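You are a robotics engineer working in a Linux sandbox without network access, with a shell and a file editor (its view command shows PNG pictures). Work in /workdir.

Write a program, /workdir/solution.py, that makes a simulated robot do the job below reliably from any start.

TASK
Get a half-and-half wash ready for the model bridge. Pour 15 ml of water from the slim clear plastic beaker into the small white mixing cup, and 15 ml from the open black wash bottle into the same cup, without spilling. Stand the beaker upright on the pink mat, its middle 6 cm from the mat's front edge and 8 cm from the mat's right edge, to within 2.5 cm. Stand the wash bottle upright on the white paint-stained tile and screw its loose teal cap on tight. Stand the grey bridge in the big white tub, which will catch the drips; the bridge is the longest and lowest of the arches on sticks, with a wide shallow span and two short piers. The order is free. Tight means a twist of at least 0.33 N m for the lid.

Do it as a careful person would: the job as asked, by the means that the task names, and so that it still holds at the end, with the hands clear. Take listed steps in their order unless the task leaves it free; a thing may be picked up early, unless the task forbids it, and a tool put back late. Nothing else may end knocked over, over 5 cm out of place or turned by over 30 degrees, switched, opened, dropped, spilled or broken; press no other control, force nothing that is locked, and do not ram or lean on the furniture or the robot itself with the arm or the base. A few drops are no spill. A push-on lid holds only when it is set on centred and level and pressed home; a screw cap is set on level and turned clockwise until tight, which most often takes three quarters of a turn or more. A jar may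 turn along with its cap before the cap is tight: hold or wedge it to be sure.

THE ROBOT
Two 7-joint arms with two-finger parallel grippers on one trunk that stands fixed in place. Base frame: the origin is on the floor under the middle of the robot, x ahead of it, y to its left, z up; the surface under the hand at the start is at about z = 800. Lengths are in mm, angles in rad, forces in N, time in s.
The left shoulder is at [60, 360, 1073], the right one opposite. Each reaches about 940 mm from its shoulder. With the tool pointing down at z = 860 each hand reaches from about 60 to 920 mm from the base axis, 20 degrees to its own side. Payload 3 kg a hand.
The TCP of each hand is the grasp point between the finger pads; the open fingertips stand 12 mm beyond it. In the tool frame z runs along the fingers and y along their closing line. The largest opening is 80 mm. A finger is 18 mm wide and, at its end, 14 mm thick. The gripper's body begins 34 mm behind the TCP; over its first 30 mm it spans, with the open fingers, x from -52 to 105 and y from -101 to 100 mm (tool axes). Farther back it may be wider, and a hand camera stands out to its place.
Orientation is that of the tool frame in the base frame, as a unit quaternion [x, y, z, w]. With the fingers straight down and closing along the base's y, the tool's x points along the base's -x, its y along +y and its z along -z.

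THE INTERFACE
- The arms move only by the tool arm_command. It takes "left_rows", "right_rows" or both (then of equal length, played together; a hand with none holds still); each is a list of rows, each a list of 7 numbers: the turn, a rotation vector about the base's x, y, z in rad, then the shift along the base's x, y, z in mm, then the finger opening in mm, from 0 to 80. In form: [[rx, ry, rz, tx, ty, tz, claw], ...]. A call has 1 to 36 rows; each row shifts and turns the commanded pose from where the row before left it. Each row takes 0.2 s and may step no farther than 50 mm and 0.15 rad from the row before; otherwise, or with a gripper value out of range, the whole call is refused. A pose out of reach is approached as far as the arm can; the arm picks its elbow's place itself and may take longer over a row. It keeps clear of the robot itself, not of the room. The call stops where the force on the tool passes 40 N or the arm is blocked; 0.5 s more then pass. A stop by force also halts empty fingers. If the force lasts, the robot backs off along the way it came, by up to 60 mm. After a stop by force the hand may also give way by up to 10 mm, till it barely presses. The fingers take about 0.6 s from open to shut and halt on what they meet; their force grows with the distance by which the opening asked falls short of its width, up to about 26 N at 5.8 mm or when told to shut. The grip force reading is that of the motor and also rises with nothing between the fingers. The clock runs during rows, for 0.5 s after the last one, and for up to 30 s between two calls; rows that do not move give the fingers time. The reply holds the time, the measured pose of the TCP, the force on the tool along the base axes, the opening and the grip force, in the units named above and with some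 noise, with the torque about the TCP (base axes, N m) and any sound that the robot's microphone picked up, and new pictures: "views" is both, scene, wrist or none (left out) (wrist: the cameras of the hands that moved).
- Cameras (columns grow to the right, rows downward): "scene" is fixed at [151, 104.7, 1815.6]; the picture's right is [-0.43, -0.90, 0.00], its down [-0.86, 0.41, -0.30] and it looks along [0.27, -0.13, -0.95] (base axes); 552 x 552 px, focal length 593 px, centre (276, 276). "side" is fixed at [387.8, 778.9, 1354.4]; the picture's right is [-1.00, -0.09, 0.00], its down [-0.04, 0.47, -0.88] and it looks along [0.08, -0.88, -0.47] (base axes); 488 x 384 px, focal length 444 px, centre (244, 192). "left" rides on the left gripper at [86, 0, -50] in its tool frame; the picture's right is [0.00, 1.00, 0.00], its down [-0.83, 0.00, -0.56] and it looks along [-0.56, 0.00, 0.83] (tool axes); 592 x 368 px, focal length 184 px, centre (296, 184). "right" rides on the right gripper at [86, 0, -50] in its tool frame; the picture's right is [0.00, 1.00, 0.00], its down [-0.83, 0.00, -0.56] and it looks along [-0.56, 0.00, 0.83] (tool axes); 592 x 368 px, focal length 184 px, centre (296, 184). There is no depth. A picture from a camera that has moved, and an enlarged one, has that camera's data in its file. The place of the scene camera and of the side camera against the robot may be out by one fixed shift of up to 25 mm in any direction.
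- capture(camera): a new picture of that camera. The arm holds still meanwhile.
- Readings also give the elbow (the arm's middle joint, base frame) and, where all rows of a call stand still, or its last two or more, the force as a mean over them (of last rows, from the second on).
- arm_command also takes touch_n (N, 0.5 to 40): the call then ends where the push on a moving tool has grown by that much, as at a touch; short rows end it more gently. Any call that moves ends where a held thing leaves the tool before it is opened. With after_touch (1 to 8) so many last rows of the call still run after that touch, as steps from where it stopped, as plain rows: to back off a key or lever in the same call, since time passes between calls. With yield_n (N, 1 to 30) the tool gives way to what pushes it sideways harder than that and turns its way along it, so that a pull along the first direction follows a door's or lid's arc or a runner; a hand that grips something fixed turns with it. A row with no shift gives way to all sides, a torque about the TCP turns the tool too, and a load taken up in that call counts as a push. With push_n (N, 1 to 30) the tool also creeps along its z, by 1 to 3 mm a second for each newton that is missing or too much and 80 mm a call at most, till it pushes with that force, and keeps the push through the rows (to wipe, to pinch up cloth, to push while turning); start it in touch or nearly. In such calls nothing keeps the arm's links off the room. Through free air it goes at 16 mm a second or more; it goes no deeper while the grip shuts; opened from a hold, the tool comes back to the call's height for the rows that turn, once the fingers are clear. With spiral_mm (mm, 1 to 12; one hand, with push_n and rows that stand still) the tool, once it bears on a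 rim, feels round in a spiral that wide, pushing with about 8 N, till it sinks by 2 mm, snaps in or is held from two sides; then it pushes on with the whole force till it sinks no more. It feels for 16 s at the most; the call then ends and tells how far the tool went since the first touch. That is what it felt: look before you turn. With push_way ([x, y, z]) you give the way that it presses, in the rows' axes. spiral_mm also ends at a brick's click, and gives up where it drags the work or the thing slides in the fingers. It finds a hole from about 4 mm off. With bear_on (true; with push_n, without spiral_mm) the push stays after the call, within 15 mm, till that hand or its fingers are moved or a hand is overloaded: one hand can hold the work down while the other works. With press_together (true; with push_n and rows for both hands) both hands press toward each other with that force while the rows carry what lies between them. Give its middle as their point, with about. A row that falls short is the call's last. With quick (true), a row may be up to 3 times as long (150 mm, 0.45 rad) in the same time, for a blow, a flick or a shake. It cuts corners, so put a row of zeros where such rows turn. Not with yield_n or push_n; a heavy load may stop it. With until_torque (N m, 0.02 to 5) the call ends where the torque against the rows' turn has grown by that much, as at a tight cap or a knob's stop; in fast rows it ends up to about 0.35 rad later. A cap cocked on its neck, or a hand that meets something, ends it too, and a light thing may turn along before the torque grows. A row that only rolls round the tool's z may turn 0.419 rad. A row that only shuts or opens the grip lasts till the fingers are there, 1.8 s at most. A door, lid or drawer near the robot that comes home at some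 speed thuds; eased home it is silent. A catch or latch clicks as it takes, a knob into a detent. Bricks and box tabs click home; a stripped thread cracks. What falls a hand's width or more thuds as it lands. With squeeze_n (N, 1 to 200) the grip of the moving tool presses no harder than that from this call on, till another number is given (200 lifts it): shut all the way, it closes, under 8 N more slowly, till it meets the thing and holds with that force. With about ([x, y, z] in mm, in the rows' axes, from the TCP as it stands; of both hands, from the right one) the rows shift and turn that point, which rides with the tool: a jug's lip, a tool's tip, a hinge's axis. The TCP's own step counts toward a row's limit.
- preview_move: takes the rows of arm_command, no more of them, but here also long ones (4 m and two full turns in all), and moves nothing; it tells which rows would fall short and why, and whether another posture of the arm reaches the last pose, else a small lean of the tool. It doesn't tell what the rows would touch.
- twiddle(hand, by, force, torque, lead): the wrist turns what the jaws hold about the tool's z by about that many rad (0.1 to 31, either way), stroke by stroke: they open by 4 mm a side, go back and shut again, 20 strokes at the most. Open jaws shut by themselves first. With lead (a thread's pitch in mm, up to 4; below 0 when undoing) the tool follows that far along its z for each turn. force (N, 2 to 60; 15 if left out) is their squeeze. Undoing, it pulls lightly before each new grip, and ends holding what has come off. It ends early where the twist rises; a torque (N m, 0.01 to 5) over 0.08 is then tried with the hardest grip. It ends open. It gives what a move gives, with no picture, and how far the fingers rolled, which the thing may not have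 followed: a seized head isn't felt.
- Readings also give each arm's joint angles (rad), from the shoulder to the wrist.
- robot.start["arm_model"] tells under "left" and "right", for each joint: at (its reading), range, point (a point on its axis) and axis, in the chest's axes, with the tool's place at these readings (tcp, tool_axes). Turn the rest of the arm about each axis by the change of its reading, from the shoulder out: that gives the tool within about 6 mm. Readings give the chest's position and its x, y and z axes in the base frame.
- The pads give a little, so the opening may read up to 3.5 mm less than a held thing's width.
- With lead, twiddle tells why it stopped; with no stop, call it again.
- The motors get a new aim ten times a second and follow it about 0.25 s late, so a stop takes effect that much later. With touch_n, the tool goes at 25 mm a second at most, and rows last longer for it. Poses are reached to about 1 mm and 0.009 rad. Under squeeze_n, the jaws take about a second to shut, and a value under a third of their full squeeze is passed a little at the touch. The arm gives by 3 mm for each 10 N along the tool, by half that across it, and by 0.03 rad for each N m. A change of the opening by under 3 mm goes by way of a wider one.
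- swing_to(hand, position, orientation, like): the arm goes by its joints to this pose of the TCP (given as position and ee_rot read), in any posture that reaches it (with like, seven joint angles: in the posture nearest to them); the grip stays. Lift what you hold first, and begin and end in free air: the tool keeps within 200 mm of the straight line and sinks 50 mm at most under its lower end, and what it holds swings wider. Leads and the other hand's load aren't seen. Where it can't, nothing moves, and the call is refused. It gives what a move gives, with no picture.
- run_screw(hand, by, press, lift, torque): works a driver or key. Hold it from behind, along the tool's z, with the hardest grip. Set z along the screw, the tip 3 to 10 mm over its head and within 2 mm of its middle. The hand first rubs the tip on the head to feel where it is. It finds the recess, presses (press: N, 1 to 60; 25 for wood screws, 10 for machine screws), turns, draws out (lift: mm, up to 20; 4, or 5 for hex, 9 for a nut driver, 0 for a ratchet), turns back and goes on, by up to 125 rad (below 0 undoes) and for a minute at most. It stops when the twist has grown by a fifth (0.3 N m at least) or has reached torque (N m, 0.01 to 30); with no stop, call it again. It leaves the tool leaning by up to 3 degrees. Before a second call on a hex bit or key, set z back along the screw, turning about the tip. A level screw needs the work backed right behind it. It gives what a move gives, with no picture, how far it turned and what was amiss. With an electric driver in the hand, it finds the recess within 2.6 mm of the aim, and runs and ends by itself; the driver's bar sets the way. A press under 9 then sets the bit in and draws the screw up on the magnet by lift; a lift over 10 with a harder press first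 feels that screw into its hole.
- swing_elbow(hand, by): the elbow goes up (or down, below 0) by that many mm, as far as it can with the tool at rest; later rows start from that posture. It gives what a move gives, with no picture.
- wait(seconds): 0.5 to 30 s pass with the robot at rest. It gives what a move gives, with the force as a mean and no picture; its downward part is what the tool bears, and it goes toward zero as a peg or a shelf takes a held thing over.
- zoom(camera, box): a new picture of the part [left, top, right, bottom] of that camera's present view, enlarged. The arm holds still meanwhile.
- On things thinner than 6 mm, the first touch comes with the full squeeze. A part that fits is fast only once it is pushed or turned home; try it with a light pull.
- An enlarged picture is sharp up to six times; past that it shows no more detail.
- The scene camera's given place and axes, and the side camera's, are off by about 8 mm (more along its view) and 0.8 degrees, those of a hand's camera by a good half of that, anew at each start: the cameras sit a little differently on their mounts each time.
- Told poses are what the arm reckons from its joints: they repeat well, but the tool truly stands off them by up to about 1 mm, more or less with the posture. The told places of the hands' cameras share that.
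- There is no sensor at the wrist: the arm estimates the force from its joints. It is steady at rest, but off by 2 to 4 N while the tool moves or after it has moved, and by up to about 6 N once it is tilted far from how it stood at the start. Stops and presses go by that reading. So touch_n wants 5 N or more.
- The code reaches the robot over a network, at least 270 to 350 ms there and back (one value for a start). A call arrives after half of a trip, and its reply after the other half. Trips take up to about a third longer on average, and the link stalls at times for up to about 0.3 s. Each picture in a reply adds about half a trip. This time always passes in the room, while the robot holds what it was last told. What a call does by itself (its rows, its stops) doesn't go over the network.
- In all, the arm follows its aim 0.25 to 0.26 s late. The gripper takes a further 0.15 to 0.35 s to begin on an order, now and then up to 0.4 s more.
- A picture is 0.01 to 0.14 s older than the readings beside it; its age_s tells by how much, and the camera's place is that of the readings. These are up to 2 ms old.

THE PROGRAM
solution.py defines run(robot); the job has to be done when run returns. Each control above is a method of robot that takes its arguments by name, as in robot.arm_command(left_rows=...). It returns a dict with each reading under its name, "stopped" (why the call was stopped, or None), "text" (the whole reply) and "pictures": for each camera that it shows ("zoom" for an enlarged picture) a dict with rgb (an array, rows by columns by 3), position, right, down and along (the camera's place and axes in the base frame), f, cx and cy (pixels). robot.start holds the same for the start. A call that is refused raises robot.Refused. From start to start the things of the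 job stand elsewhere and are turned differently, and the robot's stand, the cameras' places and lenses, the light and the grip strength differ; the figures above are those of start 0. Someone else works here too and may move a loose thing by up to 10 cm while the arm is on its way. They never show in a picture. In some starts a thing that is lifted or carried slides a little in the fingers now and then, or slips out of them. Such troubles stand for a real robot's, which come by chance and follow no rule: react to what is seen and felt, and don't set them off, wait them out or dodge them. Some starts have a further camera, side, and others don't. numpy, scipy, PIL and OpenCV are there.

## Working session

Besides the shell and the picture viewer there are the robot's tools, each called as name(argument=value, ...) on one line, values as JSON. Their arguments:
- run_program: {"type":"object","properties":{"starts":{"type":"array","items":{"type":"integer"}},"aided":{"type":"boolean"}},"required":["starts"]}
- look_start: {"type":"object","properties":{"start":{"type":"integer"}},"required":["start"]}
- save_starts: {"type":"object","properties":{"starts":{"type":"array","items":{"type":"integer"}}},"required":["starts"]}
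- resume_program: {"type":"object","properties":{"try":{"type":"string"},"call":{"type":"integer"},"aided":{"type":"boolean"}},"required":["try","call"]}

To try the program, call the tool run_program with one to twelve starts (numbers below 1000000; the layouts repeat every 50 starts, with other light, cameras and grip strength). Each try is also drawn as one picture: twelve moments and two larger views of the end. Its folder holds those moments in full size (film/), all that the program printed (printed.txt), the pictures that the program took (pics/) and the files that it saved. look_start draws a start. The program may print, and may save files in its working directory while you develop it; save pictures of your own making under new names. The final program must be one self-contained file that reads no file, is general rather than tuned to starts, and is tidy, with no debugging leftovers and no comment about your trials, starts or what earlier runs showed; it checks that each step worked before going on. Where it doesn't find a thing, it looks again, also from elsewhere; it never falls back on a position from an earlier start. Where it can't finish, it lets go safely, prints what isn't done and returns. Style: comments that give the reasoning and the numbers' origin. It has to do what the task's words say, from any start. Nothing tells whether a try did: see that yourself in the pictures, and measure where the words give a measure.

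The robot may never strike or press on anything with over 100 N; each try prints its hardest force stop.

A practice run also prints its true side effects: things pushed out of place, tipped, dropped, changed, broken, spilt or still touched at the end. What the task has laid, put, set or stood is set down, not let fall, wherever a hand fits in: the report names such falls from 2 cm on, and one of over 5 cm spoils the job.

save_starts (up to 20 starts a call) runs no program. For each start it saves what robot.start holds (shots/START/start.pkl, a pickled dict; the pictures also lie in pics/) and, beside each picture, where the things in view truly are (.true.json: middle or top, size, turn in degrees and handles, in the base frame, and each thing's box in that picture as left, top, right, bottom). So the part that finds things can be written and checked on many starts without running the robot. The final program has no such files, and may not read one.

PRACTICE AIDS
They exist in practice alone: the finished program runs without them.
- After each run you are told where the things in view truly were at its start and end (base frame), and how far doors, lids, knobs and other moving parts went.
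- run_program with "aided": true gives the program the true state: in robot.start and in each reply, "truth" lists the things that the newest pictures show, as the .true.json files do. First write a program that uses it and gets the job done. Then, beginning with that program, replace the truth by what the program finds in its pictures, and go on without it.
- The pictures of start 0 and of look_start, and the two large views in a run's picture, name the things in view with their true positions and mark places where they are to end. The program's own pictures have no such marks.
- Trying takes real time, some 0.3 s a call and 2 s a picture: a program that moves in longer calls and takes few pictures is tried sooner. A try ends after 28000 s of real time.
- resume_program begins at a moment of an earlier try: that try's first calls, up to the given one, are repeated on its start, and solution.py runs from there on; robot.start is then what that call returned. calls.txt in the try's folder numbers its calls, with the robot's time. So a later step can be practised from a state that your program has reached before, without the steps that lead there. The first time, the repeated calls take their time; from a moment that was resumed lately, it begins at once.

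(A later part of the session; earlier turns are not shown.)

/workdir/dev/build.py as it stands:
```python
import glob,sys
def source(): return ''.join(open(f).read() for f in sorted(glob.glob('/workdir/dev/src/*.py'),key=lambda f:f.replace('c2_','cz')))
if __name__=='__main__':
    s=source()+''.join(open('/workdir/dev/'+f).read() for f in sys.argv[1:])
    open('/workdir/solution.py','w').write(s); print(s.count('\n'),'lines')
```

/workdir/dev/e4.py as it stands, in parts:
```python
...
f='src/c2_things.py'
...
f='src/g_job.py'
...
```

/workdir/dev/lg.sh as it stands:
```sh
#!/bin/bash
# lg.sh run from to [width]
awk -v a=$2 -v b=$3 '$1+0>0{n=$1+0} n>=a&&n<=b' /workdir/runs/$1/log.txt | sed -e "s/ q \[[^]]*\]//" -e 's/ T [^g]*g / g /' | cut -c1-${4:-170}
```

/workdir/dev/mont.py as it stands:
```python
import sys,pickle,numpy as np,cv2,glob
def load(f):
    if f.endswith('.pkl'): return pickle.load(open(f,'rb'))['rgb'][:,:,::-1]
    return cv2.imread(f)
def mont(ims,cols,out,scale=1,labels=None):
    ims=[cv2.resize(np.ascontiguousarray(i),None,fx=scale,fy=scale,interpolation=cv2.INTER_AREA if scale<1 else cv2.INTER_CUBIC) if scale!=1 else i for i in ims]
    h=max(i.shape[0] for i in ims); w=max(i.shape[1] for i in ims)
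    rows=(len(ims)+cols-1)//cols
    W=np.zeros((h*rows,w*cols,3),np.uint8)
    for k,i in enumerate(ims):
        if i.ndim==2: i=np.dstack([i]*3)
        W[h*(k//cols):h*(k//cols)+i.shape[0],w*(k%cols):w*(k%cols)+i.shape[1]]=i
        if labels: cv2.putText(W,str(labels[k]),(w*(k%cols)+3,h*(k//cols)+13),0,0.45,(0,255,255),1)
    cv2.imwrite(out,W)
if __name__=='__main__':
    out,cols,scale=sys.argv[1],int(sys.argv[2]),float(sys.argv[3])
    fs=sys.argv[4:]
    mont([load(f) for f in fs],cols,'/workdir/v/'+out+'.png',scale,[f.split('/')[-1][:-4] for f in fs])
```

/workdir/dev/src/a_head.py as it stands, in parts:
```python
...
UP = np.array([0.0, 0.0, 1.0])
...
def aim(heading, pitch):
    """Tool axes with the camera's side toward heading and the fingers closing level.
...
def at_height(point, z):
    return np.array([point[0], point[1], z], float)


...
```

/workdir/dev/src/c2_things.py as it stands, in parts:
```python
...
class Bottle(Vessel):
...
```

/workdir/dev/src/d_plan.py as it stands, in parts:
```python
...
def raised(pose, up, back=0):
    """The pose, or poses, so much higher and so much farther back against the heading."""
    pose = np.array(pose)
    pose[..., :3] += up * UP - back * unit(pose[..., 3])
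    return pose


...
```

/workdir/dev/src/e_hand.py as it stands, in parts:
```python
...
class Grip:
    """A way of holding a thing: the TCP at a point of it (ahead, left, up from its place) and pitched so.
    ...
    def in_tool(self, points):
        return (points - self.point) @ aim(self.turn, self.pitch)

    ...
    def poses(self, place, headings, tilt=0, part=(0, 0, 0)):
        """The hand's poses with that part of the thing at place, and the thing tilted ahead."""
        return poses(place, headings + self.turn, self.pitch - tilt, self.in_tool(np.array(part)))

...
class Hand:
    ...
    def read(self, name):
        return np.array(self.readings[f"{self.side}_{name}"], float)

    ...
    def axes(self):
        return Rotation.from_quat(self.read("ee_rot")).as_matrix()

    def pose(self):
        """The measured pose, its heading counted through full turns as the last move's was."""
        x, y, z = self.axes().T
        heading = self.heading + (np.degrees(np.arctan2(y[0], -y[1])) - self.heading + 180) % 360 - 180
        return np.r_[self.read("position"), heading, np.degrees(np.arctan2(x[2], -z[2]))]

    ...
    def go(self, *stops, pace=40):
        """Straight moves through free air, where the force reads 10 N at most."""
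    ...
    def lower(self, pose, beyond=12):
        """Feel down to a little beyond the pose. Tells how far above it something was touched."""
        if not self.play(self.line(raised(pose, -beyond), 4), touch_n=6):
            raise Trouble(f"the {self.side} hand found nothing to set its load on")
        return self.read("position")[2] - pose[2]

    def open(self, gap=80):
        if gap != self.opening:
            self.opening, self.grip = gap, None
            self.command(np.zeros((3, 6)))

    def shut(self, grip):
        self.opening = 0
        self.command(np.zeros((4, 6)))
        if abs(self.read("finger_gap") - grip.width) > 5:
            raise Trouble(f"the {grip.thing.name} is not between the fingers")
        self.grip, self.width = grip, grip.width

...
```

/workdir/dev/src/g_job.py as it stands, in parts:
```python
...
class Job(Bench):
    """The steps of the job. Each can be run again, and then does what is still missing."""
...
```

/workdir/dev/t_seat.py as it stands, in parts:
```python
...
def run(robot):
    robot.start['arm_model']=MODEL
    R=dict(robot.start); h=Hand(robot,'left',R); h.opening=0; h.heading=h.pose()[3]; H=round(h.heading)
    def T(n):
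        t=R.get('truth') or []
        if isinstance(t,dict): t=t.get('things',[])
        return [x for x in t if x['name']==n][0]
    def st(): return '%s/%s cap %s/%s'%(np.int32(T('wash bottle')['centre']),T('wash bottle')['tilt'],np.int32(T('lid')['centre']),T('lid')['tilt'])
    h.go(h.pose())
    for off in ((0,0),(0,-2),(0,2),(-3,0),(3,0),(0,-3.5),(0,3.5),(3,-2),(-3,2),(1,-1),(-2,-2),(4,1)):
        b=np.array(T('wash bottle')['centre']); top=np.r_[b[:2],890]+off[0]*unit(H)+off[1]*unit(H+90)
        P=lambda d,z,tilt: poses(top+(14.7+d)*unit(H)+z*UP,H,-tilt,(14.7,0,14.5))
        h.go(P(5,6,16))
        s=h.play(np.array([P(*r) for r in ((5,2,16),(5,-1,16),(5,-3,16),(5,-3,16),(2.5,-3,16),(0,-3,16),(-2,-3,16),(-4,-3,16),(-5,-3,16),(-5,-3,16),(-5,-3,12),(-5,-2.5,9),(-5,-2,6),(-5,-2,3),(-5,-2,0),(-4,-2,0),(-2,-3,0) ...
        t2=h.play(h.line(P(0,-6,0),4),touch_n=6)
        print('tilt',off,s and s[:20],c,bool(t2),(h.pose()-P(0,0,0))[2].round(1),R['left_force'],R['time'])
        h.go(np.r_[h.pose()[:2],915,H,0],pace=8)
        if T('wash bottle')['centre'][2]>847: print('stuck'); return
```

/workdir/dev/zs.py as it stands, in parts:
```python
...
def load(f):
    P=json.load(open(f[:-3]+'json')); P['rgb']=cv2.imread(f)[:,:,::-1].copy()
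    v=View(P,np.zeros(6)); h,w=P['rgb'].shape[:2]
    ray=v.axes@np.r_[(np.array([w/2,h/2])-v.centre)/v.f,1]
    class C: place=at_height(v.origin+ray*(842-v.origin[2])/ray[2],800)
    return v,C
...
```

```bash
cd /workdir/dev; sed -n '1,/^class Chain/p' src/d_plan.py | head -70; sed -n '/^class Planner/,$p' src/d_plan.py; python3 - <<'E'
import cv2,glob
from mont import mont
d='../runs/052_start261/pics/'
F=sorted(glob.glob(d+'*_left.png'))
i=[k for k,f in enumerate(F) if '198_left' in f][0]
N=[F[i]]+F[i+5:i+11]
N=N[:1]+N[2:]
mont([cv2.imread(n) for n in N],3,'../v/p.png',1,[n[-12:] for n in N])
E
```

```text
# ---------------------------------------------------------------------------------- planning

# What always stands at the same place beside the mat, as boxes (x from, to, y from, to, z from,
# to) measured from the mat's front right corner on the table.
FURNISHINGS = [
    *[(35 + 17 * k, 520, y, y + 6, 0, 152 + 27 * k) for k in range(9) for y in (492, 907)],  # booth sides
    (170, 520, 485, 920, 338, 400), (385, 520, 485, 920, 0, 400),       # booth roof and filter
    (352, 520, 485, 920, 0, 35), (365, 400, 640, 770, 0, 62),           # its ledge, the stone portal
    (288, 400, 785, 905, 0, 50), (280, 345, 730, 800, 0, 20),           # the brick portal and its stick
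    (130, 250, 805, 867, 0, 17), (178, 275, 717, 797, 0, 17),           # wing walls in the booth
    (25, 320, 245, 450, 0, 12), (140, 170, 15, 205, 0, 14),             # castings and brush on the mat
    (186, 234, 36, 84, 0, 45), (225, 295, -105, -35, 0, 85),            # blue cup, rinse jar
    (225, 275, -330, -160, 0, 30), (60, 150, -555, -470, 0, 220),       # brush rest, yellow bottle
    (45, 200, 975, 1025, 0, 105), (10, 80, 1050, 1150, 0, 35),          # airbrush, sponge
    (30, 140, 1270, 1370, 0, 300), (370, 700, -620, 485, 0, 250),       # spray bottle, paints at the back
]
# The robot's camera mast and the feet of its arms, in the base frame.
STAND = [(-215, -145, -30, 40, 0, 2000), (-15, 135, 285, 435, 0, 1130), (-15, 135, -435, -285, 0, 1130)]

# Spheres (x, y, z, radius) that cover the gripper's body, its camera and the wrist, in the tool frame.
GRIPPER = np.array([(0, y, z, 24) for y in np.linspace(-81, 81, 7) for z in (-55, -90)] + [
    (-35, 0, -63, 24), (93, 0, -66, 20), (60, 0, -82, 18), (0, 60, -125, 30), (0, -60, -125, 30),
    (0, 0, -150, 46), (0, 0, -195, 50), (0, 0, -240, 48)])
NOTHING = np.zeros((0, 4))

# One stop on a route. poses has a row (x, y, z, heading, pitch) for each way of making it. On the
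# way there the fingers are gap apart, carry the spheres in load and may come close to what is in near.
Stop = collections.namedtuple("Stop", "name poses gap load near", defaults=(80, NOTHING, ()))


def poses(point, headings, pitch, held=(0, 0, 0)):
    """The poses that bring the point held (tool frame) to point, one for each heading."""
    places = point - aim(headings, pitch) @ np.array(held, float)
    return np.stack(np.broadcast_arrays(*np.moveaxis(places, -1, 0), headings, pitch), -1).astype(float)


def raised(pose, up, back=0):
    """The pose, or poses, so much higher and so much farther back against the heading."""
    pose = np.array(pose)
    pose[..., :3] += up * UP - back * unit(pose[..., 3])
    return pose


class Chain:
class Planner:
    """Chooses one way for each group of stops, so that one arm can make them all in a row.

    Costs are in seconds of motion; coming near an obstacle or a joint's stop costs extra.
    """

    BEAM = 48

    def __init__(self, room, hand, other):
        self.room, self.hand, self.chain = room, hand, hand.chain
        centres, self.other_radii = other.chain.spheres(other.joints()[None], 80, NOTHING)
        self.other = centres[0]

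    def clearance(self, q, gap, load, near):
        centres, radii = self.chain.spheres(q, gap, load)
        distance = self.room.distance(centres, near)
        body = slice(len(load) + 6, None)            # only the load and the fingers may reach the table
        distance[:, body] = np.minimum(distance[:, body], centres[:, body, 2] - TABLE)
        close = norm(centres - self.other.mean(0)) < 550
        distance[close] = np.minimum(distance[close], (cdist(centres[close], self.other) - self.other_radii).min(1))
        return (distance - radii).min(1)

    @staticmethod
    def price(clear, margin):
        cost = 15 * ramp(clear, 30, 0) ** 2 + 100 * ramp(clear, 7, -1)
        cost += 15 * ramp(margin, 0.35, 0) ** 2 + 100 * ramp(margin, 0.1, 0.02)
        return np.where((clear > -1) & (margin > 0.02), cost, np.inf)

    def travel(self, q, start, end, stop):
        """The postures after straight moves from start to end, and the moves' costs."""
        q, way = q.copy(), end - start
        steps = np.ceil(np.maximum(norm(way[:, :3]) / 25, norm(way[:, 3:]) / 10) + 1e-6)
        room = np.c_[self.clearance(q, *stop[2:]), self.chain.margin(q)]
        least, haste = np.full(room.shape, 1000.0), np.zeros(len(q))
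        for k in range(1, int(steps.max()) + 1):
            on = np.flatnonzero((k <= steps) & np.isfinite(self.price(*least.T)))
            if not len(on):
                break
            new, miss = self.chain.follow(q[on], start[on] + way[on] * (k / steps[on])[:, None], 2)
            haste[on] = np.maximum(haste[on], np.abs(new - q[on]).max(1))      # grows near a singularity
            now = np.c_[self.clearance(new, *stop[2:]), self.chain.margin(new)]
            leaving = (now > room[on]) & (k < steps[on])[:, None]              # a way out of a tight place is free
            least[on] = np.where(leaving, least[on], np.minimum(least[on], now))
            least[on, 1] *= (miss < 25) & (haste[on] < 0.65)
            q[on], room[on] = new, now
        least[:, 1] *= self.chain.follow(q, end, 1)[1] < 3                     # out of reach, the steps never settle
        return q, 0.25 * steps + 15 * ramp(haste, 0.25, 0.65) ** 2 + self.price(*least.T)

    def swings(self, stop):
        """The postures at a stop that the arm can swing to: which pose each is for, it, and its cost."""
        now, tries = self.hand.joints(), max(30, 300 // len(stop.poses))
        option = np.repeat(np.arange(len(stop.poses)), tries)
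        spread = np.random.default_rng(0).uniform(-1, 1, (len(option), 7))
        q = np.array([0, 0, 0, 2.2, 0, 1.2, -0.8]) + spread * [1.4, 1.0, 1.8, 0.5, 1.3, 0.7, 2.7]
        q[::tries] = now
        q, miss = self.chain.follow(q, stop.poses[option], 18)
        good = np.flatnonzero((miss < 1) & (self.chain.margin(q) > 0.1))
        good = good[np.unique(np.c_[option, np.round(q / 0.45)][good], axis=0, return_index=True)[1]]
        option, q = option[good], q[good]
        # A swing moves the joints evenly, but only about to the posture asked: it gets 8 mm more room.
        parts = np.linspace(0.06, 1, 17)
        clear = np.min([self.clearance(now + part * (q - now), 80, NOTHING, ()) for part in parts], 0)
        twisted = np.abs(q[:, 2]) + np.abs(q[:, 4])
        refused = sum(30 * (np.abs(q - posture).max(1) < 0.7) for posture in self.hand.refused)
        return option, q, 1.4 * np.abs(q - now).max(1) + twisted + refused + self.price(clear - 8, self.chain.margin(q))

    def best(self, cost, option):
        """The cheapest candidates, spread over the ways rather than all from one."""
        order = np.argsort(cost)[:np.isfinite(cost).sum()]
        rank = np.zeros(len(order))
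        for way in np.unique(option):
            rank[option[order] == way] = np.arange((option[order] == way).sum())
        return order[np.argsort(cost[order] + 1.5 * rank)[:self.BEAM]]

    def plan(self, groups, swing=False):
        """The cost and the route: each stop's pose by its name, and under "posture" the first posture."""
        q, pose, cost, trail = self.hand.joints()[None], self.hand.pose()[None], np.zeros(1), {}
        for group in groups:
            first = group[0].poses
            if swing and not trail:
                option, q, cost = self.swings(group[0])
                pose, wrap, trail = first[option], np.zeros(len(q)), {"posture": q}
            else:
                # Every way from every candidate, turning either way round as far as the wrist might.
                source, option, other_way = np.indices((len(q), len(first), 2)).reshape(3, -1)
                turn = (first[option, 3] - pose[source, 3]) % 360 - 360 * other_way
                wrap = pose[source, 3] + turn - first[option, 3]
                roll = q[source, 6] + self.chain.sign * np.radians(turn)
                q, pose, trail = q[source], pose[source], {k: v[source] for k, v in trail.items()}
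                beyond = np.abs(roll - np.clip(roll, self.chain.low[6], self.chain.high[6]))
                cost = np.where(beyond < 1, cost[source], np.inf)
            for stop in group:
                on = np.flatnonzero(np.isfinite(cost))
                if not len(on):
                    return np.inf, None
                end = trail[stop.name] = stop.poses[option] + np.outer(wrap, [0, 0, 0, 1, 0])
                q = q.copy()
                q[on], price = self.travel(q[on], pose[on], end[on], stop)
                cost[on] += price
                pose = end
            keep = self.best(cost, option)
            q, pose, cost, trail = q[keep], pose[keep], cost[keep], {k: v[keep] for k, v in trail.items()}
        return (cost[0], {k: v[0] for k, v in trail.items()}) if len(cost) else (np.inf, None)
```

View /workdir/v/p.png

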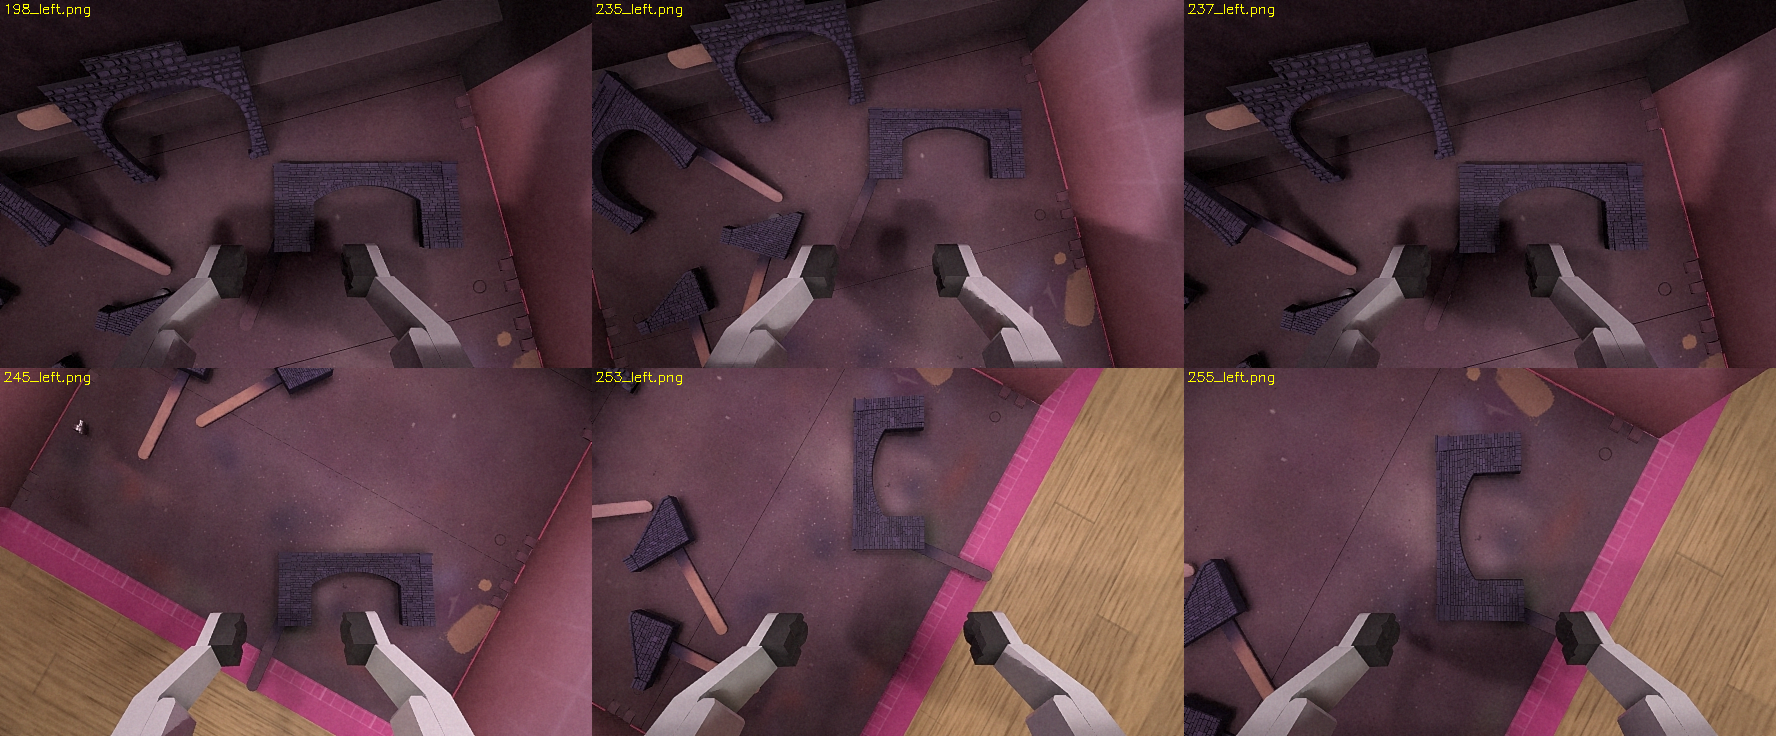

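```bash
cd /workdir; cat > solution.py <<'E'
def run(robot):
    print("\n".join(l[:200] for l in robot.start["text"].split("\n") if not l.startswith("chest"))[:1500])
    for c in ("left","side","scene"):
        try: robot.capture(camera=c)
        except robot.Refused: pass
E
```

```text
(no output)
```

resume_program(try="052_start261", call=165)

```text
start 261: the program ran to its end; ended at 438 s after 3 calls; force stops 1, the hardest at 40 N; side effects: none; picture: runs/053_start261/film.png
truly, at the start (base frame, mm): water beaker middle [416.0, -155.0, 836.0], turned -80.0 degrees; mixing cup middle [305.0, -362.0, 821.0], turned 155.0 degrees; craft mat middle [800.0, -30.0, 792.0], turned -90.0 degrees; wash bottle middle [461.0, 114.0, 845.0], turned -51.0 degrees; palette tile middle [304.0, -96.0, 803.0], turned -73.0 degrees; low model bridge arch middle [771.0, 109.0, 810.0], turned -104.0 degrees; slop tub middle [297.0, 341.0, 840.0], turned -124.0 degrees; booth light switch middle [720.0, 38.0, 1181.0], turned to 24.0 degrees (shut -24.0, open 24.0); left-hand brick wing wall middle [595.0, -224.0, 806.0], turned -87.0 degrees; left-hand brick wing wall middle [732.0, 273.0, 811.0], turned -121.0 degrees; flat paintbrush middle [655.0, -390.0, 806.0], turned 86.0 degrees; left-hand stone wing wall middle [687.0, 335.0, 811.0], turned -85.0 degrees; right-hand brick wing wall middle [590.0, -155.0, 806.0], turned -93.0 degrees; mixing cup middle [710.0, -440.0, 823.0], turned -70.0 degrees; lid middle [320.0, 120.0, 808.0], turned -90.0 degrees; left-hand brick wing wall middle [742.0, -238.0, 806.0], turned -92.0 degrees
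truly, at the end (base frame, mm): water beaker middle [561.0, -422.0, 838.0], turned 69.0 degrees; mixing cup middle [305.0, -362.0, 821.0], turned 155.0 degrees; craft mat middle [800.0, -30.0, 792.0], turned -90.0 degrees; wash bottle middle [304.0, -97.0, 852.0], turned -145.0 degrees; palette tile middle [304.0, -96.0, 803.0], turned -73.0 degrees; low model bridge arch middle [771.0, 109.0, 810.0], turned -104.0 degrees; slop tub middle [297.0, 341.0, 840.0], turned -124.0 degrees; stone tunnel portal middle [878.0, 205.0, 833.0], turned -92.0 degrees; left-hand brick wing wall middle [732.0, 273.0, 811.0], turned -121.0 degrees; brick tunnel portal middle [816.0, 312.0, 817.0], turned -63.0 degrees; left-hand stone wing wall middle [739.0, -77.0, 806.0], turned -94.0 degrees; right-hand stone wing wall middle [595.0, -82.0, 806.0], turned -88.0 degrees; right-hand stone wing wall middle [740.0, -173.0, 806.0], turned -87.0 degrees; right-hand brick wing wall middle [590.0, -155.0, 806.0], turned -93.0 degrees; wide-stick stone portal middle [909.0, -184.0, 805.0], turned -88.0 degrees; booth fan switch middle [706.0, 92.0, 1181.0], turned to -24.0 degrees (shut -24.0, open 24.0)
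truly, parts that move: booth light switch turns from -24 (shut) to 24 (open) degrees: 24 at the start, 24 to 24 on the way, 24 at the end; small spray bottle trigger turns from 0 (shut) to 20 (open) degrees: -0 at the start, -0 to -0 on the way, -0 at the end; booth fan switch turns from -24 (shut) to 24 (open) degrees: -24 at the start, -24 to -24 on the way, -24 at the end
time: 436.2
left_position: [798.2, 141.2, 822.1]
left_ee_rot: [0.947, -0.119, 0.297, 0.038]
left_force: [-2.3, -0.2, 0.9]
left_ft_torque: [0.12, 0.06, 0.24]
left_finger_gap: 47.9
left_grip_force: 0.0
left_joint angles: [-0.003, 0.918, 0.253, 1.566, -1.028, 0.126, -2.311]
left_elbow: [360.1, 339.9, 1202.1]
right_position: [249.9, -679.8, 1099.7]
right_ee_rot: [-0.499, 0.862, -0.045, -0.074]
right_force: [2.6, 1.4, -1.7]
right_ft_torque: [-0.31, 0.29, 0.05]
right_finger_gap: 79.5
right_grip_force: 0.0
right_joint angles: [-1.121, -0.628, 0.136, 2.611, -0.082, 1.072, -2.021]
right_elbow: [18.1, -247.8, 1376.8]
left joints allow a turn about the tool's z of: [1.396, -5.934]
stops so far: 1, the hardest at 40 N
stopped in row 5 (left hand): the force on the tool passed its limit at 40 N (the readings are from after the stop); the commanded pose is now the measured one
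```

resume_program(try="052_start255", call=36)

```text
start 255: the program ran to its end; ended at 91 s after 3 calls; force stops 0; side effects: wash pot tipped; spilled 54 ml or g; something was spilt; picture: runs/054_start255/film.png
truly, at the start (base frame, mm): water beaker middle [393.0, -92.0, 836.0], turned 89.0 degrees; mixing cup middle [415.0, -283.0, 821.0], turned 15.0 degrees; craft mat middle [850.0, 20.0, 792.0], turned -90.0 degrees; wash bottle middle [531.0, 191.0, 845.0], turned -9.0 degrees; palette tile middle [395.0, 36.0, 803.0], turned -151.0 degrees; low model bridge arch middle [821.0, 159.0, 810.0], turned -104.0 degrees; slop tub middle [346.0, 346.0, 840.0], turned 79.0 degrees; booth fan switch middle [756.0, 142.0, 1181.0], turned to -24.0 degrees (shut -24.0, open 24.0); booth light switch middle [770.0, 88.0, 1181.0], turned to 24.0 degrees (shut -24.0, open 24.0); airbrush trigger middle [667.0, 550.0, 893.0], slid to -0.0 (shut 0.0, open 4.0); right-hand brick wing wall middle [640.0, -105.0, 806.0], turned -93.0 degrees; left-hand brick wing wall middle [645.0, -174.0, 806.0], turned -87.0 degrees; right-hand stone wing wall middle [645.0, -32.0, 806.0], turned -88.0 degrees; airbrush middle [673.0, 550.0, 842.0], turned -90.0 degrees; left-hand stone wing wall middle [737.0, 385.0, 811.0], turned -85.0 degrees; flat paintbrush middle [705.0, -340.0, 806.0], turned 86.0 degrees
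truly, at the end (base frame, mm): water beaker middle [393.0, -92.0, 836.0], turned 89.0 degrees; mixing cup middle [415.0, -283.0, 821.0], turned 15.0 degrees; craft mat middle [850.0, 20.0, 792.0], turned -90.0 degrees; wash bottle middle [485.0, 69.0, 822.0], turned -49.0 degrees; palette tile middle [395.0, 36.0, 803.0], turned -151.0 degrees; low model bridge arch middle [821.0, 159.0, 810.0], turned -104.0 degrees; slop tub middle [346.0, 346.0, 840.0], turned 79.0 degrees; right-hand stone wing wall middle [645.0, -32.0, 806.0], turned -88.0 degrees; lid middle [370.0, 170.0, 808.0], turned -90.0 degrees; right-hand brick wing wall middle [640.0, -105.0, 806.0], turned -93.0 degrees; left-hand brick wing wall middle [645.0, -174.0, 806.0], turned -87.0 degrees; booth light switch middle [770.0, 88.0, 1181.0], turned to 24.0 degrees (shut -24.0, open 24.0); booth fan switch middle [756.0, 142.0, 1181.0], turned to -24.0 degrees (shut -24.0, open 24.0); left-hand stone wing wall middle [789.0, -27.0, 806.0], turned -94.0 degrees; right-hand stone wing wall middle [790.0, -123.0, 806.0], turned -87.0 degrees; left-hand brick wing wall middle [792.0, -188.0, 806.0], turned -92.0 degrees
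truly, parts that move: booth fan switch turns from -24 (shut) to 24 (open) degrees: -24 at the start, -24 to -24 on the way, -24 at the end; booth light switch turns from -24 (shut) to 24 (open) degrees: 24 at the start, 24 to 24 on the way, 24 at the end; airbrush trigger slides from 0 (shut) to 4 (open) mm: -0 at the start, -0 to -0 on the way, -0 at the end
time: 89.0
left_position: [251.4, 679.2, 1100.2]
left_ee_rot: [-0.496, 0.864, -0.043, -0.077]
left_force: [0.3, 0.7, -0.2]
left_ft_torque: [-0.14, 0.05, 0.03]
left_finger_gap: 79.9
left_grip_force: 0.1
left_joint angles: [-0.578, -0.494, -0.4, 2.421, -0.168, 1.363, 0.176]
left_elbow: [-27.0, 342.0, 1387.0]
right_position: [501.5, 24.4, 959.8]
right_ee_rot: [0.737, -0.438, 0.443, 0.262]
right_force: [-0.7, 0.7, 2.8]
right_ft_torque: [0.43, -0.05, 0.4]
right_finger_gap: 0.0
right_grip_force: 29.6
right_joint angles: [-1.239, -0.984, 1.993, 1.782, -0.152, 1.264, -1.194]
right_elbow: [38.9, -68.8, 1220.1]
right joints allow a turn about the tool's z of: [3.665, -2.793]
stopped in row 10 (right hand): the held thing left the tool; the commanded pose is now the measured one
```

```bash
cd /workdir/dev; cat > t_low.py <<'E'
SKIP=('pour_water','close_bottle','stand_beaker','stand_bridge')
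def _vg(vessel,pitch):
    a = np.radians(pitch)
    height = max(40, vessel.height - (35 - vessel.mouth * np.sin(a)) / np.cos(a))
    return Grip(vessel, height * UP - 4 * aim(0, pitch)[:, 2], pitch, 2 * vessel.radius - 1.5, hover=(100, 70), near=(45, 45))
Job.vessel_grip=staticmethod(_vg)
class _Done(BaseException): pass
def _r(self): raise _Done()
Job.recover=_r
_run2=run
def run(robot):
    try: _run2(robot)
    except _Done: pass
E
python3 build.py wrap.py t_low.py
```

```text
1817 lines
```

run_program(starts=[255,235], aided=true)

```text
start 255: the program ran to its end; ended at 161 s after 57 calls; force stops 0; side effects: none; picture: runs/055_start255/film.png
truly, at the start (base frame, mm): water beaker middle [393.0, -92.0, 836.0], turned 89.0 degrees; mixing cup middle [415.0, -283.0, 821.0], turned 15.0 degrees; craft mat middle [850.0, 20.0, 792.0], turned -90.0 degrees; wash bottle middle [531.0, 191.0, 845.0], turned -9.0 degrees; palette tile middle [395.0, 36.0, 803.0], turned -151.0 degrees; low model bridge arch middle [821.0, 159.0, 810.0], turned -104.0 degrees; slop tub middle [346.0, 346.0, 840.0], turned 79.0 degrees; booth fan switch middle [756.0, 142.0, 1181.0], turned to -24.0 degrees (shut -24.0, open 24.0); booth light switch middle [770.0, 88.0, 1181.0], turned to 24.0 degrees (shut -24.0, open 24.0); airbrush trigger middle [667.0, 550.0, 893.0], slid to -0.0 (shut 0.0, open 4.0); right-hand brick wing wall middle [640.0, -105.0, 806.0], turned -93.0 degrees; left-hand brick wing wall middle [645.0, -174.0, 806.0], turned -87.0 degrees; right-hand stone wing wall middle [645.0, -32.0, 806.0], turned -88.0 degrees; airbrush middle [673.0, 550.0, 842.0], turned -90.0 degrees; left-hand stone wing wall middle [737.0,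 385.0, 811.0], turned -85.0 degrees; flat paintbrush middle [705.0, -340.0, 806.0], turned 86.0 degrees
truly, at the end (base frame, mm): water beaker middle [393.0, -92.0, 836.0], turned 89.0 degrees; mixing cup middle [415.0, -283.0, 821.0], turned 15.0 degrees; craft mat middle [850.0, 20.0, 792.0], turned -90.0 degrees; wash bottle middle [497.0, 195.0, 845.0], turned 17.0 degrees; palette tile middle [395.0, 36.0, 803.0], turned -151.0 degrees; low model bridge arch middle [821.0, 159.0, 810.0], turned -104.0 degrees; slop tub middle [346.0, 346.0, 840.0], turned 79.0 degrees; sponge middle [595.0, 650.0, 816.0]
truly, parts that move: booth fan switch turns from -24 (shut) to 24 (open) degrees: -24 at the start, -24 to -24 on the way, -24 at the end; booth light switch turns from -24 (shut) to 24 (open) degrees: 24 at the start, 24 to 24 on the way, 24 at the end; airbrush trigger slides from 0 (shut) to 4 (open) mm: -0 at the start, -0 to -0 on the way, -0 at the end
bo 70.8:7.1>6.6 | bo 74.7:16.4>15.7 | The cup shows 15.7 ml from the bottle.

start 235: the program ran to its end; ended at 152 s after 57 calls; force stops 0; side effects: none; picture: runs/055_start235/film.png
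truly, at the start (base frame, mm): water beaker middle [419.0, -282.0, 836.0], turned -29.0 degrees; mixing cup middle [354.0, -179.0, 821.0], turned -148.0 degrees; craft mat middle [850.0, 20.0, 792.0], turned -90.0 degrees; wash bottle middle [511.0, -227.0, 845.0], turned -20.0 degrees; palette tile middle [356.0, -58.0, 803.0], turned 8.0 degrees; low model bridge arch middle [821.0, 159.0, 810.0], turned -104.0 degrees; slop tub middle [494.0, 207.0, 840.0], turned 110.0 degrees; booth fan switch middle [756.0, 142.0, 1181.0], turned to -24.0 degrees (shut -24.0, open 24.0); booth light switch middle [770.0, 88.0, 1181.0], turned to 24.0 degrees (shut -24.0, open 24.0); flat paintbrush middle [705.0, -340.0, 806.0], turned 86.0 degrees; right-hand stone wing wall middle [645.0, -32.0, 806.0], turned -88.0 degrees; lid middle [370.0, 170.0, 808.0], turned -90.0 degrees; mixing cup middle [760.0, -390.0, 823.0], turned -70.0 degrees; left-hand brick wing wall middle [645.0, -174.0, 806.0], turned -87.0 degrees; right-hand brick wing wall middle [640.0, -104.0, 806.0], turned -93.0 degrees; left-hand brick wing wall middle [782.0, 324.0, 811.0], turned -121.0 degrees
truly, at the end (base frame, mm): water beaker middle [419.0, -282.0, 836.0], turned -29.0 degrees; mixing cup middle [354.0, -179.0, 821.0], turned -148.0 degrees; craft mat middle [850.0, 20.0, 792.0], turned -90.0 degrees; wash bottle middle [479.0, -165.0, 845.0], turned 51.0 degrees; palette tile middle [356.0, -58.0, 803.0], turned 8.0 degrees; low model bridge arch middle [821.0, 159.0, 810.0], turned -104.0 degrees; slop tub middle [494.0, 207.0, 840.0], turned 110.0 degrees; sponge middle [595.0, 650.0, 816.0]
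truly, parts that move: booth fan switch turns from -24 (shut) to 24 (open) degrees: -24 at the start, -24 to -24 on the way, -24 at the end; booth light switch turns from -24 (shut) to 24 (open) degrees: 24 at the start, 24 to 24 on the way, 24 at the end
bo 70.8:6.0>6.0 | bo 75.0:15.1>15.1 | The cup shows 15.1 ml from the bottle.
```

```bash
cd /workdir/dev; for s in 255 235; do bash lg.sh 055_start$s 31 57 210 | grep  "HELD\|mouth\|lower\|shut" | cut -c1-150; echo; done
```

```text
33 fetch/take/shut r 84.1 [528.3, 193.2, 843.7] F [-2.1, 1.7, 2.3] g 42.9 41.5 
35 take/lift_off/picture r  HELD [ 0.2 -0.8 -0.3] tilt 0/-0
    mouth [-1.5  1.  -2. ]
39 pour/look/picture r  HELD [-0.1 -0.3  0.6] tilt 40/40
    mouth [-2.   0.5 -1. ]
41 pour/look/picture r  HELD [ 0.7 -0.5  0.7] tilt 40/40
    mouth [-1.5  0.5 -1. ]
44 pour_wash/pour/picture r  HELD [0.7 0.1 0.9] tilt 40/40
45 pour_wash/pour/close_up r  HELD [0.7 0.1 0.9] tilt 40/40
    mouth [-2.  1. -2.]
48 pour_wash/pour/picture r  HELD [ 0.9 -0.6  0.8] tilt 40/40
49 pour_wash/pour/close_up r  HELD [ 0.9 -0.6  0.8] tilt 40/40
53 pour_wash/set_down/lower r 151.6 [492.9, 195.9, 844.3] F [-1.1, 0.4, 2.3] g 42.2 42.3 stopped in row 29 (right hand): touch BOTTLE[497 195 845]17.0

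34 fetch/take/shut r 82.2 [512.2, -229.8, 843.5] F [-1.9, 0.2, 0.9] g 43.3 35.1 
36 take/lift_off/picture r  HELD [-0.2 -0.7  0. ] tilt 0/-0
    mouth [-2.  1. -2.]
40 pour/look/picture r  HELD [-0.3 -0.1  0. ] tilt 40/40
    mouth [-2.5  0.5 -3. ]
42 pour/look/picture r  HELD [ 0.1  0.2 -0. ] tilt 40/40
    mouth [-2.   0.5 -2. ]
45 pour_wash/pour/picture r  HELD [ 0.3 -0.1  0.1] tilt 40/40
46 pour_wash/pour/close_up r  HELD [ 0.3 -0.1  0.1] tilt 40/40
    mouth [-2.   0.5 -2. ]
49 pour_wash/pour/picture r  HELD [ 0.3  0.  -0.2] tilt 40/40
50 pour_wash/pour/close_up r  HELD [ 0.3  0.  -0.2] tilt 40/40
54 pour_wash/set_down/lower r 144.7 [481.9, -163.6, 843.9] F [-2.2, 0.1, 0.4] g 42.8 33.2 stopped in row 29 (right hand): touch BOTTLE[ 479 -165  845]
```

```bash
cd /workdir/dev; cat > t_carry.py <<'E'

HGT=42
def run(robot):
    np.set_printoptions(precision=0,suppress=True)
    h=Hand(robot,'right',dict(robot.start)); h.heading=0; h.heading=hd=h.pose()[3]
    B=Bottle("bottle", 22, 90, (22, 46), (21, 57), mouth=14, flare=-15, ready=40, onset=66.7, blue=(0.27, 1.5), dark=(0.35, 3), step=0.3, shade=0.7)
    g=Grip(B,HGT*UP-4*aim(0,62)[:,2],62,42.5)
    def tr():
        t=robot.capture(camera='right')['truth']; t=t.get('things') if isinstance(t,dict) else t
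        return [x for x in t if x['name']=='wash bottle'][0]
    def off():
        x=tr(); return '%s/%s'%(aim(0,62)@((x['centre']-h.read('position'))@h.axes()-g.in_tool(45*UP)),x.get('tilt'))
    for k in range(8):
        B.place=at_height(tr()['centre'],800); at=g.poses(B.place,hd); st='lift'
        try:
            h.go(at,pace=15); h.shut(g); h.go(raised(at,35),pace=20); print(k,off(),end=' ')
            st='up'; h.go(raised(at,105),pace=20); st='carry'
            h.go(raised(at,105)+[-70,-400,0,-100,0],raised(at,105),pace=30); print(off())
            st='down'; h.go(raised(at,35)); h.lower(at); h.open()
        except Trouble as e:
            print(st,e,h.read('position')-at[:3],h.readings['time'])
            if h.grip: h.go(raised(at,105)); h.lower(at)
            h.open()
            if tr().get('tilt',0)>30: break
E
python3 - <<'E'
import pickle,base64
m=pickle.load(open('../runs/055_start255/'+sorted(f for f in __import__('os').listdir('../runs/055_start255') if f.startswith('state'))[0],'rb')) if 0 else None
E
sed -i 's/    h=Hand(robot/    global Chain; Chain=lambda *a:None; robot.start.setdefault("arm_model",{"right":0}); robot.start.setdefault("chest position",0)\n    h=Hand(robot/' t_carry.py; python3 build.py t_carry.py
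```

```text
1725 lines
```

resume_program(try="052_start255", call=30, aided=true)

```text
start 255: the program ran to its end; ended at 248 s after 84 calls; force stops 1, the hardest at 52 N; side effects: none; picture: runs/056_start255/film.png
truly, at the start (base frame, mm): water beaker middle [393.0, -92.0, 836.0], turned 89.0 degrees; mixing cup middle [415.0, -283.0, 821.0], turned 15.0 degrees; craft mat middle [850.0, 20.0, 792.0], turned -90.0 degrees; wash bottle middle [531.0, 191.0, 845.0], turned -9.0 degrees; palette tile middle [395.0, 36.0, 803.0], turned -151.0 degrees; low model bridge arch middle [821.0, 159.0, 810.0], turned -104.0 degrees; slop tub middle [346.0, 346.0, 840.0], turned 79.0 degrees; booth fan switch middle [756.0, 142.0, 1181.0], turned to -24.0 degrees (shut -24.0, open 24.0); booth light switch middle [770.0, 88.0, 1181.0], turned to 24.0 degrees (shut -24.0, open 24.0); airbrush trigger middle [667.0, 550.0, 893.0], slid to -0.0 (shut 0.0, open 4.0); right-hand brick wing wall middle [640.0, -105.0, 806.0], turned -93.0 degrees; left-hand brick wing wall middle [645.0, -174.0, 806.0], turned -87.0 degrees; right-hand stone wing wall middle [645.0, -32.0, 806.0], turned -88.0 degrees; airbrush middle [673.0, 550.0, 842.0], turned -90.0 degrees; left-hand stone wing wall middle [737.0, 385.0, 811.0], turned -85.0 degrees; flat paintbrush middle [705.0, -340.0, 806.0], turned 86.0 degrees
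truly, at the end (base frame, mm): water beaker middle [393.0, -92.0, 836.0], turned 89.0 degrees; mixing cup middle [415.0, -283.0, 821.0], turned 15.0 degrees; craft mat middle [850.0, 20.0, 792.0], turned -90.0 degrees; wash bottle middle [517.0, 86.0, 845.0], turned -30.0 degrees; palette tile middle [395.0, 36.0, 803.0], turned -151.0 degrees; low model bridge arch middle [821.0, 159.0, 810.0], turned -104.0 degrees; slop tub middle [346.0, 346.0, 840.0], turned 79.0 degrees; lid middle [370.0, 170.0, 808.0], turned -90.0 degrees; right-hand stone wing wall middle [645.0, -32.0, 806.0], turned -88.0 degrees; right-hand brick wing wall middle [640.0, -105.0, 806.0], turned -93.0 degrees; left-hand brick wing wall middle [645.0, -174.0, 806.0], turned -87.0 degrees; left-hand stone wing wall middle [789.0, -27.0, 806.0], turned -94.0 degrees; left-hand brick wing wall middle [782.0, 323.0, 811.0], turned -121.0 degrees; right-hand stone wing wall middle [790.0, -123.0, 806.0], turned -87.0 degrees; left-hand stone wing wall middle [737.0, 385.0, 811.0], turned -85.0 degrees; booth fan switch middle [756.0, 142.0, 1181.0], turned to -24.0 degrees (shut -24.0, open 24.0)
truly, parts that move: booth fan switch turns from -24 (shut) to 24 (open) degrees: -24 at the start, -24 to -24 on the way, -24 at the end; booth light switch turns from -24 (shut) to 24 (open) degrees: 24 at the start, 24 to 24 on the way, 24 at the end; airbrush trigger slides from 0 (shut) to 4 (open) mm: -0 at the start, -0 to -0 on the way, -0 at the end
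0 [-0. -0. -1.]/0 carry the bottle has slipped out of the fingers [ -32. -180.  105.] 89.5
lift the right hand met something on its way [ -2. -32.  54.] 95.7
2 [-0. -1. -1.]/1 [ 0. -1. -1.]/0
3 [ 1. -1. -1.]/1 [-0. -1. -1.]/0
4 [-0. -0. -0.]/0 [-0. -1. -0.]/0
5 [ 1. -0.  0.]/1 [ 1. -1.  0.]/0
6 [-0. -1.  0.]/0 [-0. -1.  0.]/0
7 [ 1. -1. -0.]/0 [ 1. -1. -0.]/0
```

```bash
cd /workdir/dev; sed -i 's/^HGT=42/HGT=53/' t_carry.py; python3 build.py t_carry.py
```

```text
1725 lines
```

resume_program(try="052_start255", call=30, aided=true)

```text
start 255: the program ran to its end; ended at 266 s after 92 calls; force stops 0; side effects: none; picture: runs/057_start255/film.png
truly, at the start (base frame, mm): water beaker middle [393.0, -92.0, 836.0], turned 89.0 degrees; mixing cup middle [415.0, -283.0, 821.0], turned 15.0 degrees; craft mat middle [850.0, 20.0, 792.0], turned -90.0 degrees; wash bottle middle [531.0, 191.0, 845.0], turned -9.0 degrees; palette tile middle [395.0, 36.0, 803.0], turned -151.0 degrees; low model bridge arch middle [821.0, 159.0, 810.0], turned -104.0 degrees; slop tub middle [346.0, 346.0, 840.0], turned 79.0 degrees; booth fan switch middle [756.0, 142.0, 1181.0], turned to -24.0 degrees (shut -24.0, open 24.0); booth light switch middle [770.0, 88.0, 1181.0], turned to 24.0 degrees (shut -24.0, open 24.0); airbrush trigger middle [667.0, 550.0, 893.0], slid to -0.0 (shut 0.0, open 4.0); right-hand brick wing wall middle [640.0, -105.0, 806.0], turned -93.0 degrees; left-hand brick wing wall middle [645.0, -174.0, 806.0], turned -87.0 degrees; right-hand stone wing wall middle [645.0, -32.0, 806.0], turned -88.0 degrees; airbrush middle [673.0, 550.0, 842.0], turned -90.0 degrees; left-hand stone wing wall middle [737.0, 385.0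, 811.0], turned -85.0 degrees; flat paintbrush middle [705.0, -340.0, 806.0], turned 86.0 degrees
truly, at the end (base frame, mm): water beaker middle [393.0, -92.0, 836.0], turned 89.0 degrees; mixing cup middle [415.0, -283.0, 821.0], turned 15.0 degrees; craft mat middle [850.0, 20.0, 792.0], turned -90.0 degrees; wash bottle middle [535.0, 172.0, 846.0], turned 0.0 degrees; palette tile middle [395.0, 36.0, 803.0], turned -151.0 degrees; low model bridge arch middle [821.0, 159.0, 810.0], turned -104.0 degrees; slop tub middle [346.0, 346.0, 840.0], turned 79.0 degrees; lid middle [370.0, 170.0, 808.0], turned -90.0 degrees; right-hand stone wing wall middle [645.0, -32.0, 806.0], turned -88.0 degrees; left-hand brick wing wall middle [782.0, 323.0, 811.0], turned -121.0 degrees; right-hand brick wing wall middle [640.0, -105.0, 806.0], turned -93.0 degrees; left-hand stone wing wall middle [737.0, 385.0, 811.0], turned -85.0 degrees; left-hand stone wing wall middle [789.0, -27.0, 806.0], turned -94.0 degrees; left-hand brick wing wall middle [645.0, -174.0, 806.0], turned -87.0 degrees; booth fan switch middle [756.0, 142.0, 1181.0], turned to -24.0 degrees (shut -24.0, open 24.0); airbrush trigger middle [667.0, 550.0, 893.0], slid to -0.0 (shut 0.0, open 4.0)
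truly, parts that move: booth fan switch turns from -24 (shut) to 24 (open) degrees: -24 at the start, -24 to -24 on the way, -24 at the end; booth light switch turns from -24 (shut) to 24 (open) degrees: 24 at the start, 24 to 24 on the way, 24 at the end; airbrush trigger slides from 0 (shut) to 4 (open) mm: -0 at the start, -0 to -0 on the way, -0 at the end
0 [ 0. -0.  0.]/0 [ 0. -1.  1.]/0
1 [ 0. -0. -1.]/1 [-0. -1. -1.]/0
2 [-0. -1. -0.]/0 [ 0. -1.  0.]/1
3 [ 0. -1.  0.]/1 up the bottle has slipped out of the fingers [ -0.  -0. 105.] 161.8
4 [ 0. -1. -1.]/0 [ 0. -1. -1.]/0
5 [ 1. -1. -1.]/1 [ 3. -0. -2.]/7
6 [ 1. -1.  1.]/5 [ 1. -0.  1.]/4
7 [-0. -1.  2.]/4 [ 0. -1.  2.]/4
```

```bash
cd /workdir/dev; python3 build.py; grep -n "spilt\|Spoilt" src/*.py; ls ../runs/047_start235/*.pkl | tr '\n' ' ' | sed 's#../runs/047_start235/##g'; echo; grep "search bottle\|search beaker" ../runs/047_start235/log.txt | cut -c1-120; echo; for n in bottle beaker; do grep -h "search $n \(8\|9\|10\) " ../runs/0[345]*/log.txt | sed 's/.*\] [0-9]* \([0-9.]*\) err.*/\1/' | sort -n | tr '\n' ' ' | cut -c1-300; echo; done; grep -l "beaker has slipped out" ../runs/*/printed.txt
```

```text
1700 lines
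src/a_head.py:40:class Spoilt(Trouble):
src/c_things.py:19:        self.place, self.yaw, self.seen, self.spilt = None, 0.0, False, False
src/e_hand.py:94:                thing.spilt = isinstance(thing, Vessel) and norm((self.read("position") - thing.place)[:2]) > 20
src/f_bench.py:172:            if thing.spilt:
src/f_bench.py:173:                raise Spoilt(f"the {thing.name} has been dropped")
src/g_job.py:438:            if isinstance(trouble, Spoilt):
p002.pkl p004.pkl p007.pkl p009.pkl p011.pkl p013.pkl p017.pkl p019.pkl p021.pkl p023.pkl p028.pkl p030.pkl p034.pkl p040.pkl p042.pkl p044.pkl p046.pkl p050.pkl p052.pkl p054.pkl p056.pkl p060.pkl p062.pkl p064.pkl p066.pkl p070.pkl p072.pkl p074.pkl p076.pkl p080.pkl p082.pkl p084.pkl p086.pkl p090.pkl p092.pkl p094.pkl p096.pkl p100.pkl p102.pkl p104.pkl p106.pkl p110.pkl p112.pkl p114.pkl p116.pkl p120.pkl p122.pkl p124.pkl p126.pkl p130.pkl p132.pkl p134.pkl p136.pkl p140.pkl p142.pkl p144.pkl p146.pkl p150.pkl p152.pkl p154.pkl p156.pkl state024.pkl state057.pkl state077.pkl state097.pkl state117.pkl state137.pkl state157.pkl z_beaker0.pkl 
    search bottle 10 33954 [ 510.  -226.3  800. ] 0 0.90 err [-1.   0.7]
    search beaker 10 33219 [ 418.1 -281.5  800. ] 0 0.99 err [-0.9  0.5]
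    search bottle 1 25 [ 510.9 -226.3  800. ] 0 0.35 err [-0.1  0.7]
    search bottle 1 3633 [ 510.9 -226.3  800. ] 0 0.35 err [-0.1  0.7]
    search beaker 1 25 [ 415.7 -282.9  800. ] 0 0.98 err [-3.3 -0.9]
    search bottle 1 25 [ 496.1 -221.9  800. ] 0 0.37 err [-14.9   5.1]
    search bottle 1 3633 [ 496.1 -222.   800. ] 0 0.37 err [-14.9   5. ]
    search beaker 1 25 [ 416.1 -282.6  800. ] 0 0.97 err [-2.9 -0.6]
    search bottle 8 33955 [ 457.9 -268.1  800. ] 0 0.29 err [-35.1  -6.1]
    search beaker 8 33506 [ 417.9 -281.5  800. ] 0 0.71 err [-1.1  0.5]
    search bottle 8 33956 [ 476.1 -285.9  800. ] 0 0.43 err [-16.9 -23.9]
    search beaker 8 33510 [ 417.7 -281.2  800. ] 0 0.71 err [-1.3  0.8]
    search bottle 8 33959 [ 469.7 -274.6  800. ] 0 0.26 err [-23.3 -12.6]
    search beaker 8 33511 [ 418.1 -281.9  800. ] 0 0.75 err [-0.9  0.1]
    search bottle 8 33955 [ 457.4 -267.3  800. ] 0 0.31 err [-35.6  -5.3]
    search beaker 8 33515 [ 417.4 -281.5  800. ] 0 0.71 err [-1.6  0.5]
    search bottle 8 33961 [672.3 536.5 800. ] 0 0.40 err [179.3 798.5]
    search beaker 8 33511 [ 417.5 -281.2  800. ] 0 0.71 err [-1.5  0.8]
    search bottle 8 33957 [ 474.  -277.4  800. ] 0 0.31 err [-19.  -15.4]
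    search beaker 8 33512 [ 417.9 -281.9  800. ] 0 0.75 err [-1.1  0.1]

0.26 0.29 0.31 0.31 0.40 0.43 0.83 0.84 0.84 0.85 0.85 0.85 0.86 0.86 0.87 0.88 0.88 0.88 0.88 0.89 0.89 0.90 0.90 0.90 0.90 0.90 0.90 0.91 0.91 0.91 0.91 0.91 0.91 0.92 0.92 0.92 0.92 0.93 0.93 0.93 0.93 0.94 0.94 0.94 0.94 0.94 0.95 0.95 0.95 0.95 0.95 0.95 0.95 0.95 0.95 0.95 0.95 0.95 0.95 0.95 

0.45 0.47 0.52 0.52 0.53 0.56 0.56 0.58 0.58 0.62 0.65 0.66 0.71 0.71 0.71 0.71 0.75 0.75 0.79 0.91 0.91 0.91 0.91 0.92 0.93 0.93 0.93 0.93 0.94 0.94 0.94 0.94 0.94 0.95 0.95 0.95 0.95 0.95 0.96 0.96 0.96 0.96 0.96 0.96 0.96 0.97 0.97 0.97 0.97 0.97 0.98 0.98 0.98 0.98 0.98 0.98 0.98 0.98 0.98 0.99 

../runs/035_start209/printed.txt
../runs/037_start209/printed.txt
../runs/038_start209/printed.txt
../runs/039_start209/printed.txt
../runs/041_start224/printed.txt
../runs/048_start240/printed.txt
../runs/050_start245/printed.txt
../runs/050_start249/printed.txt
../runs/052_start253/printed.txt
../runs/052_start254/printed.txt
```

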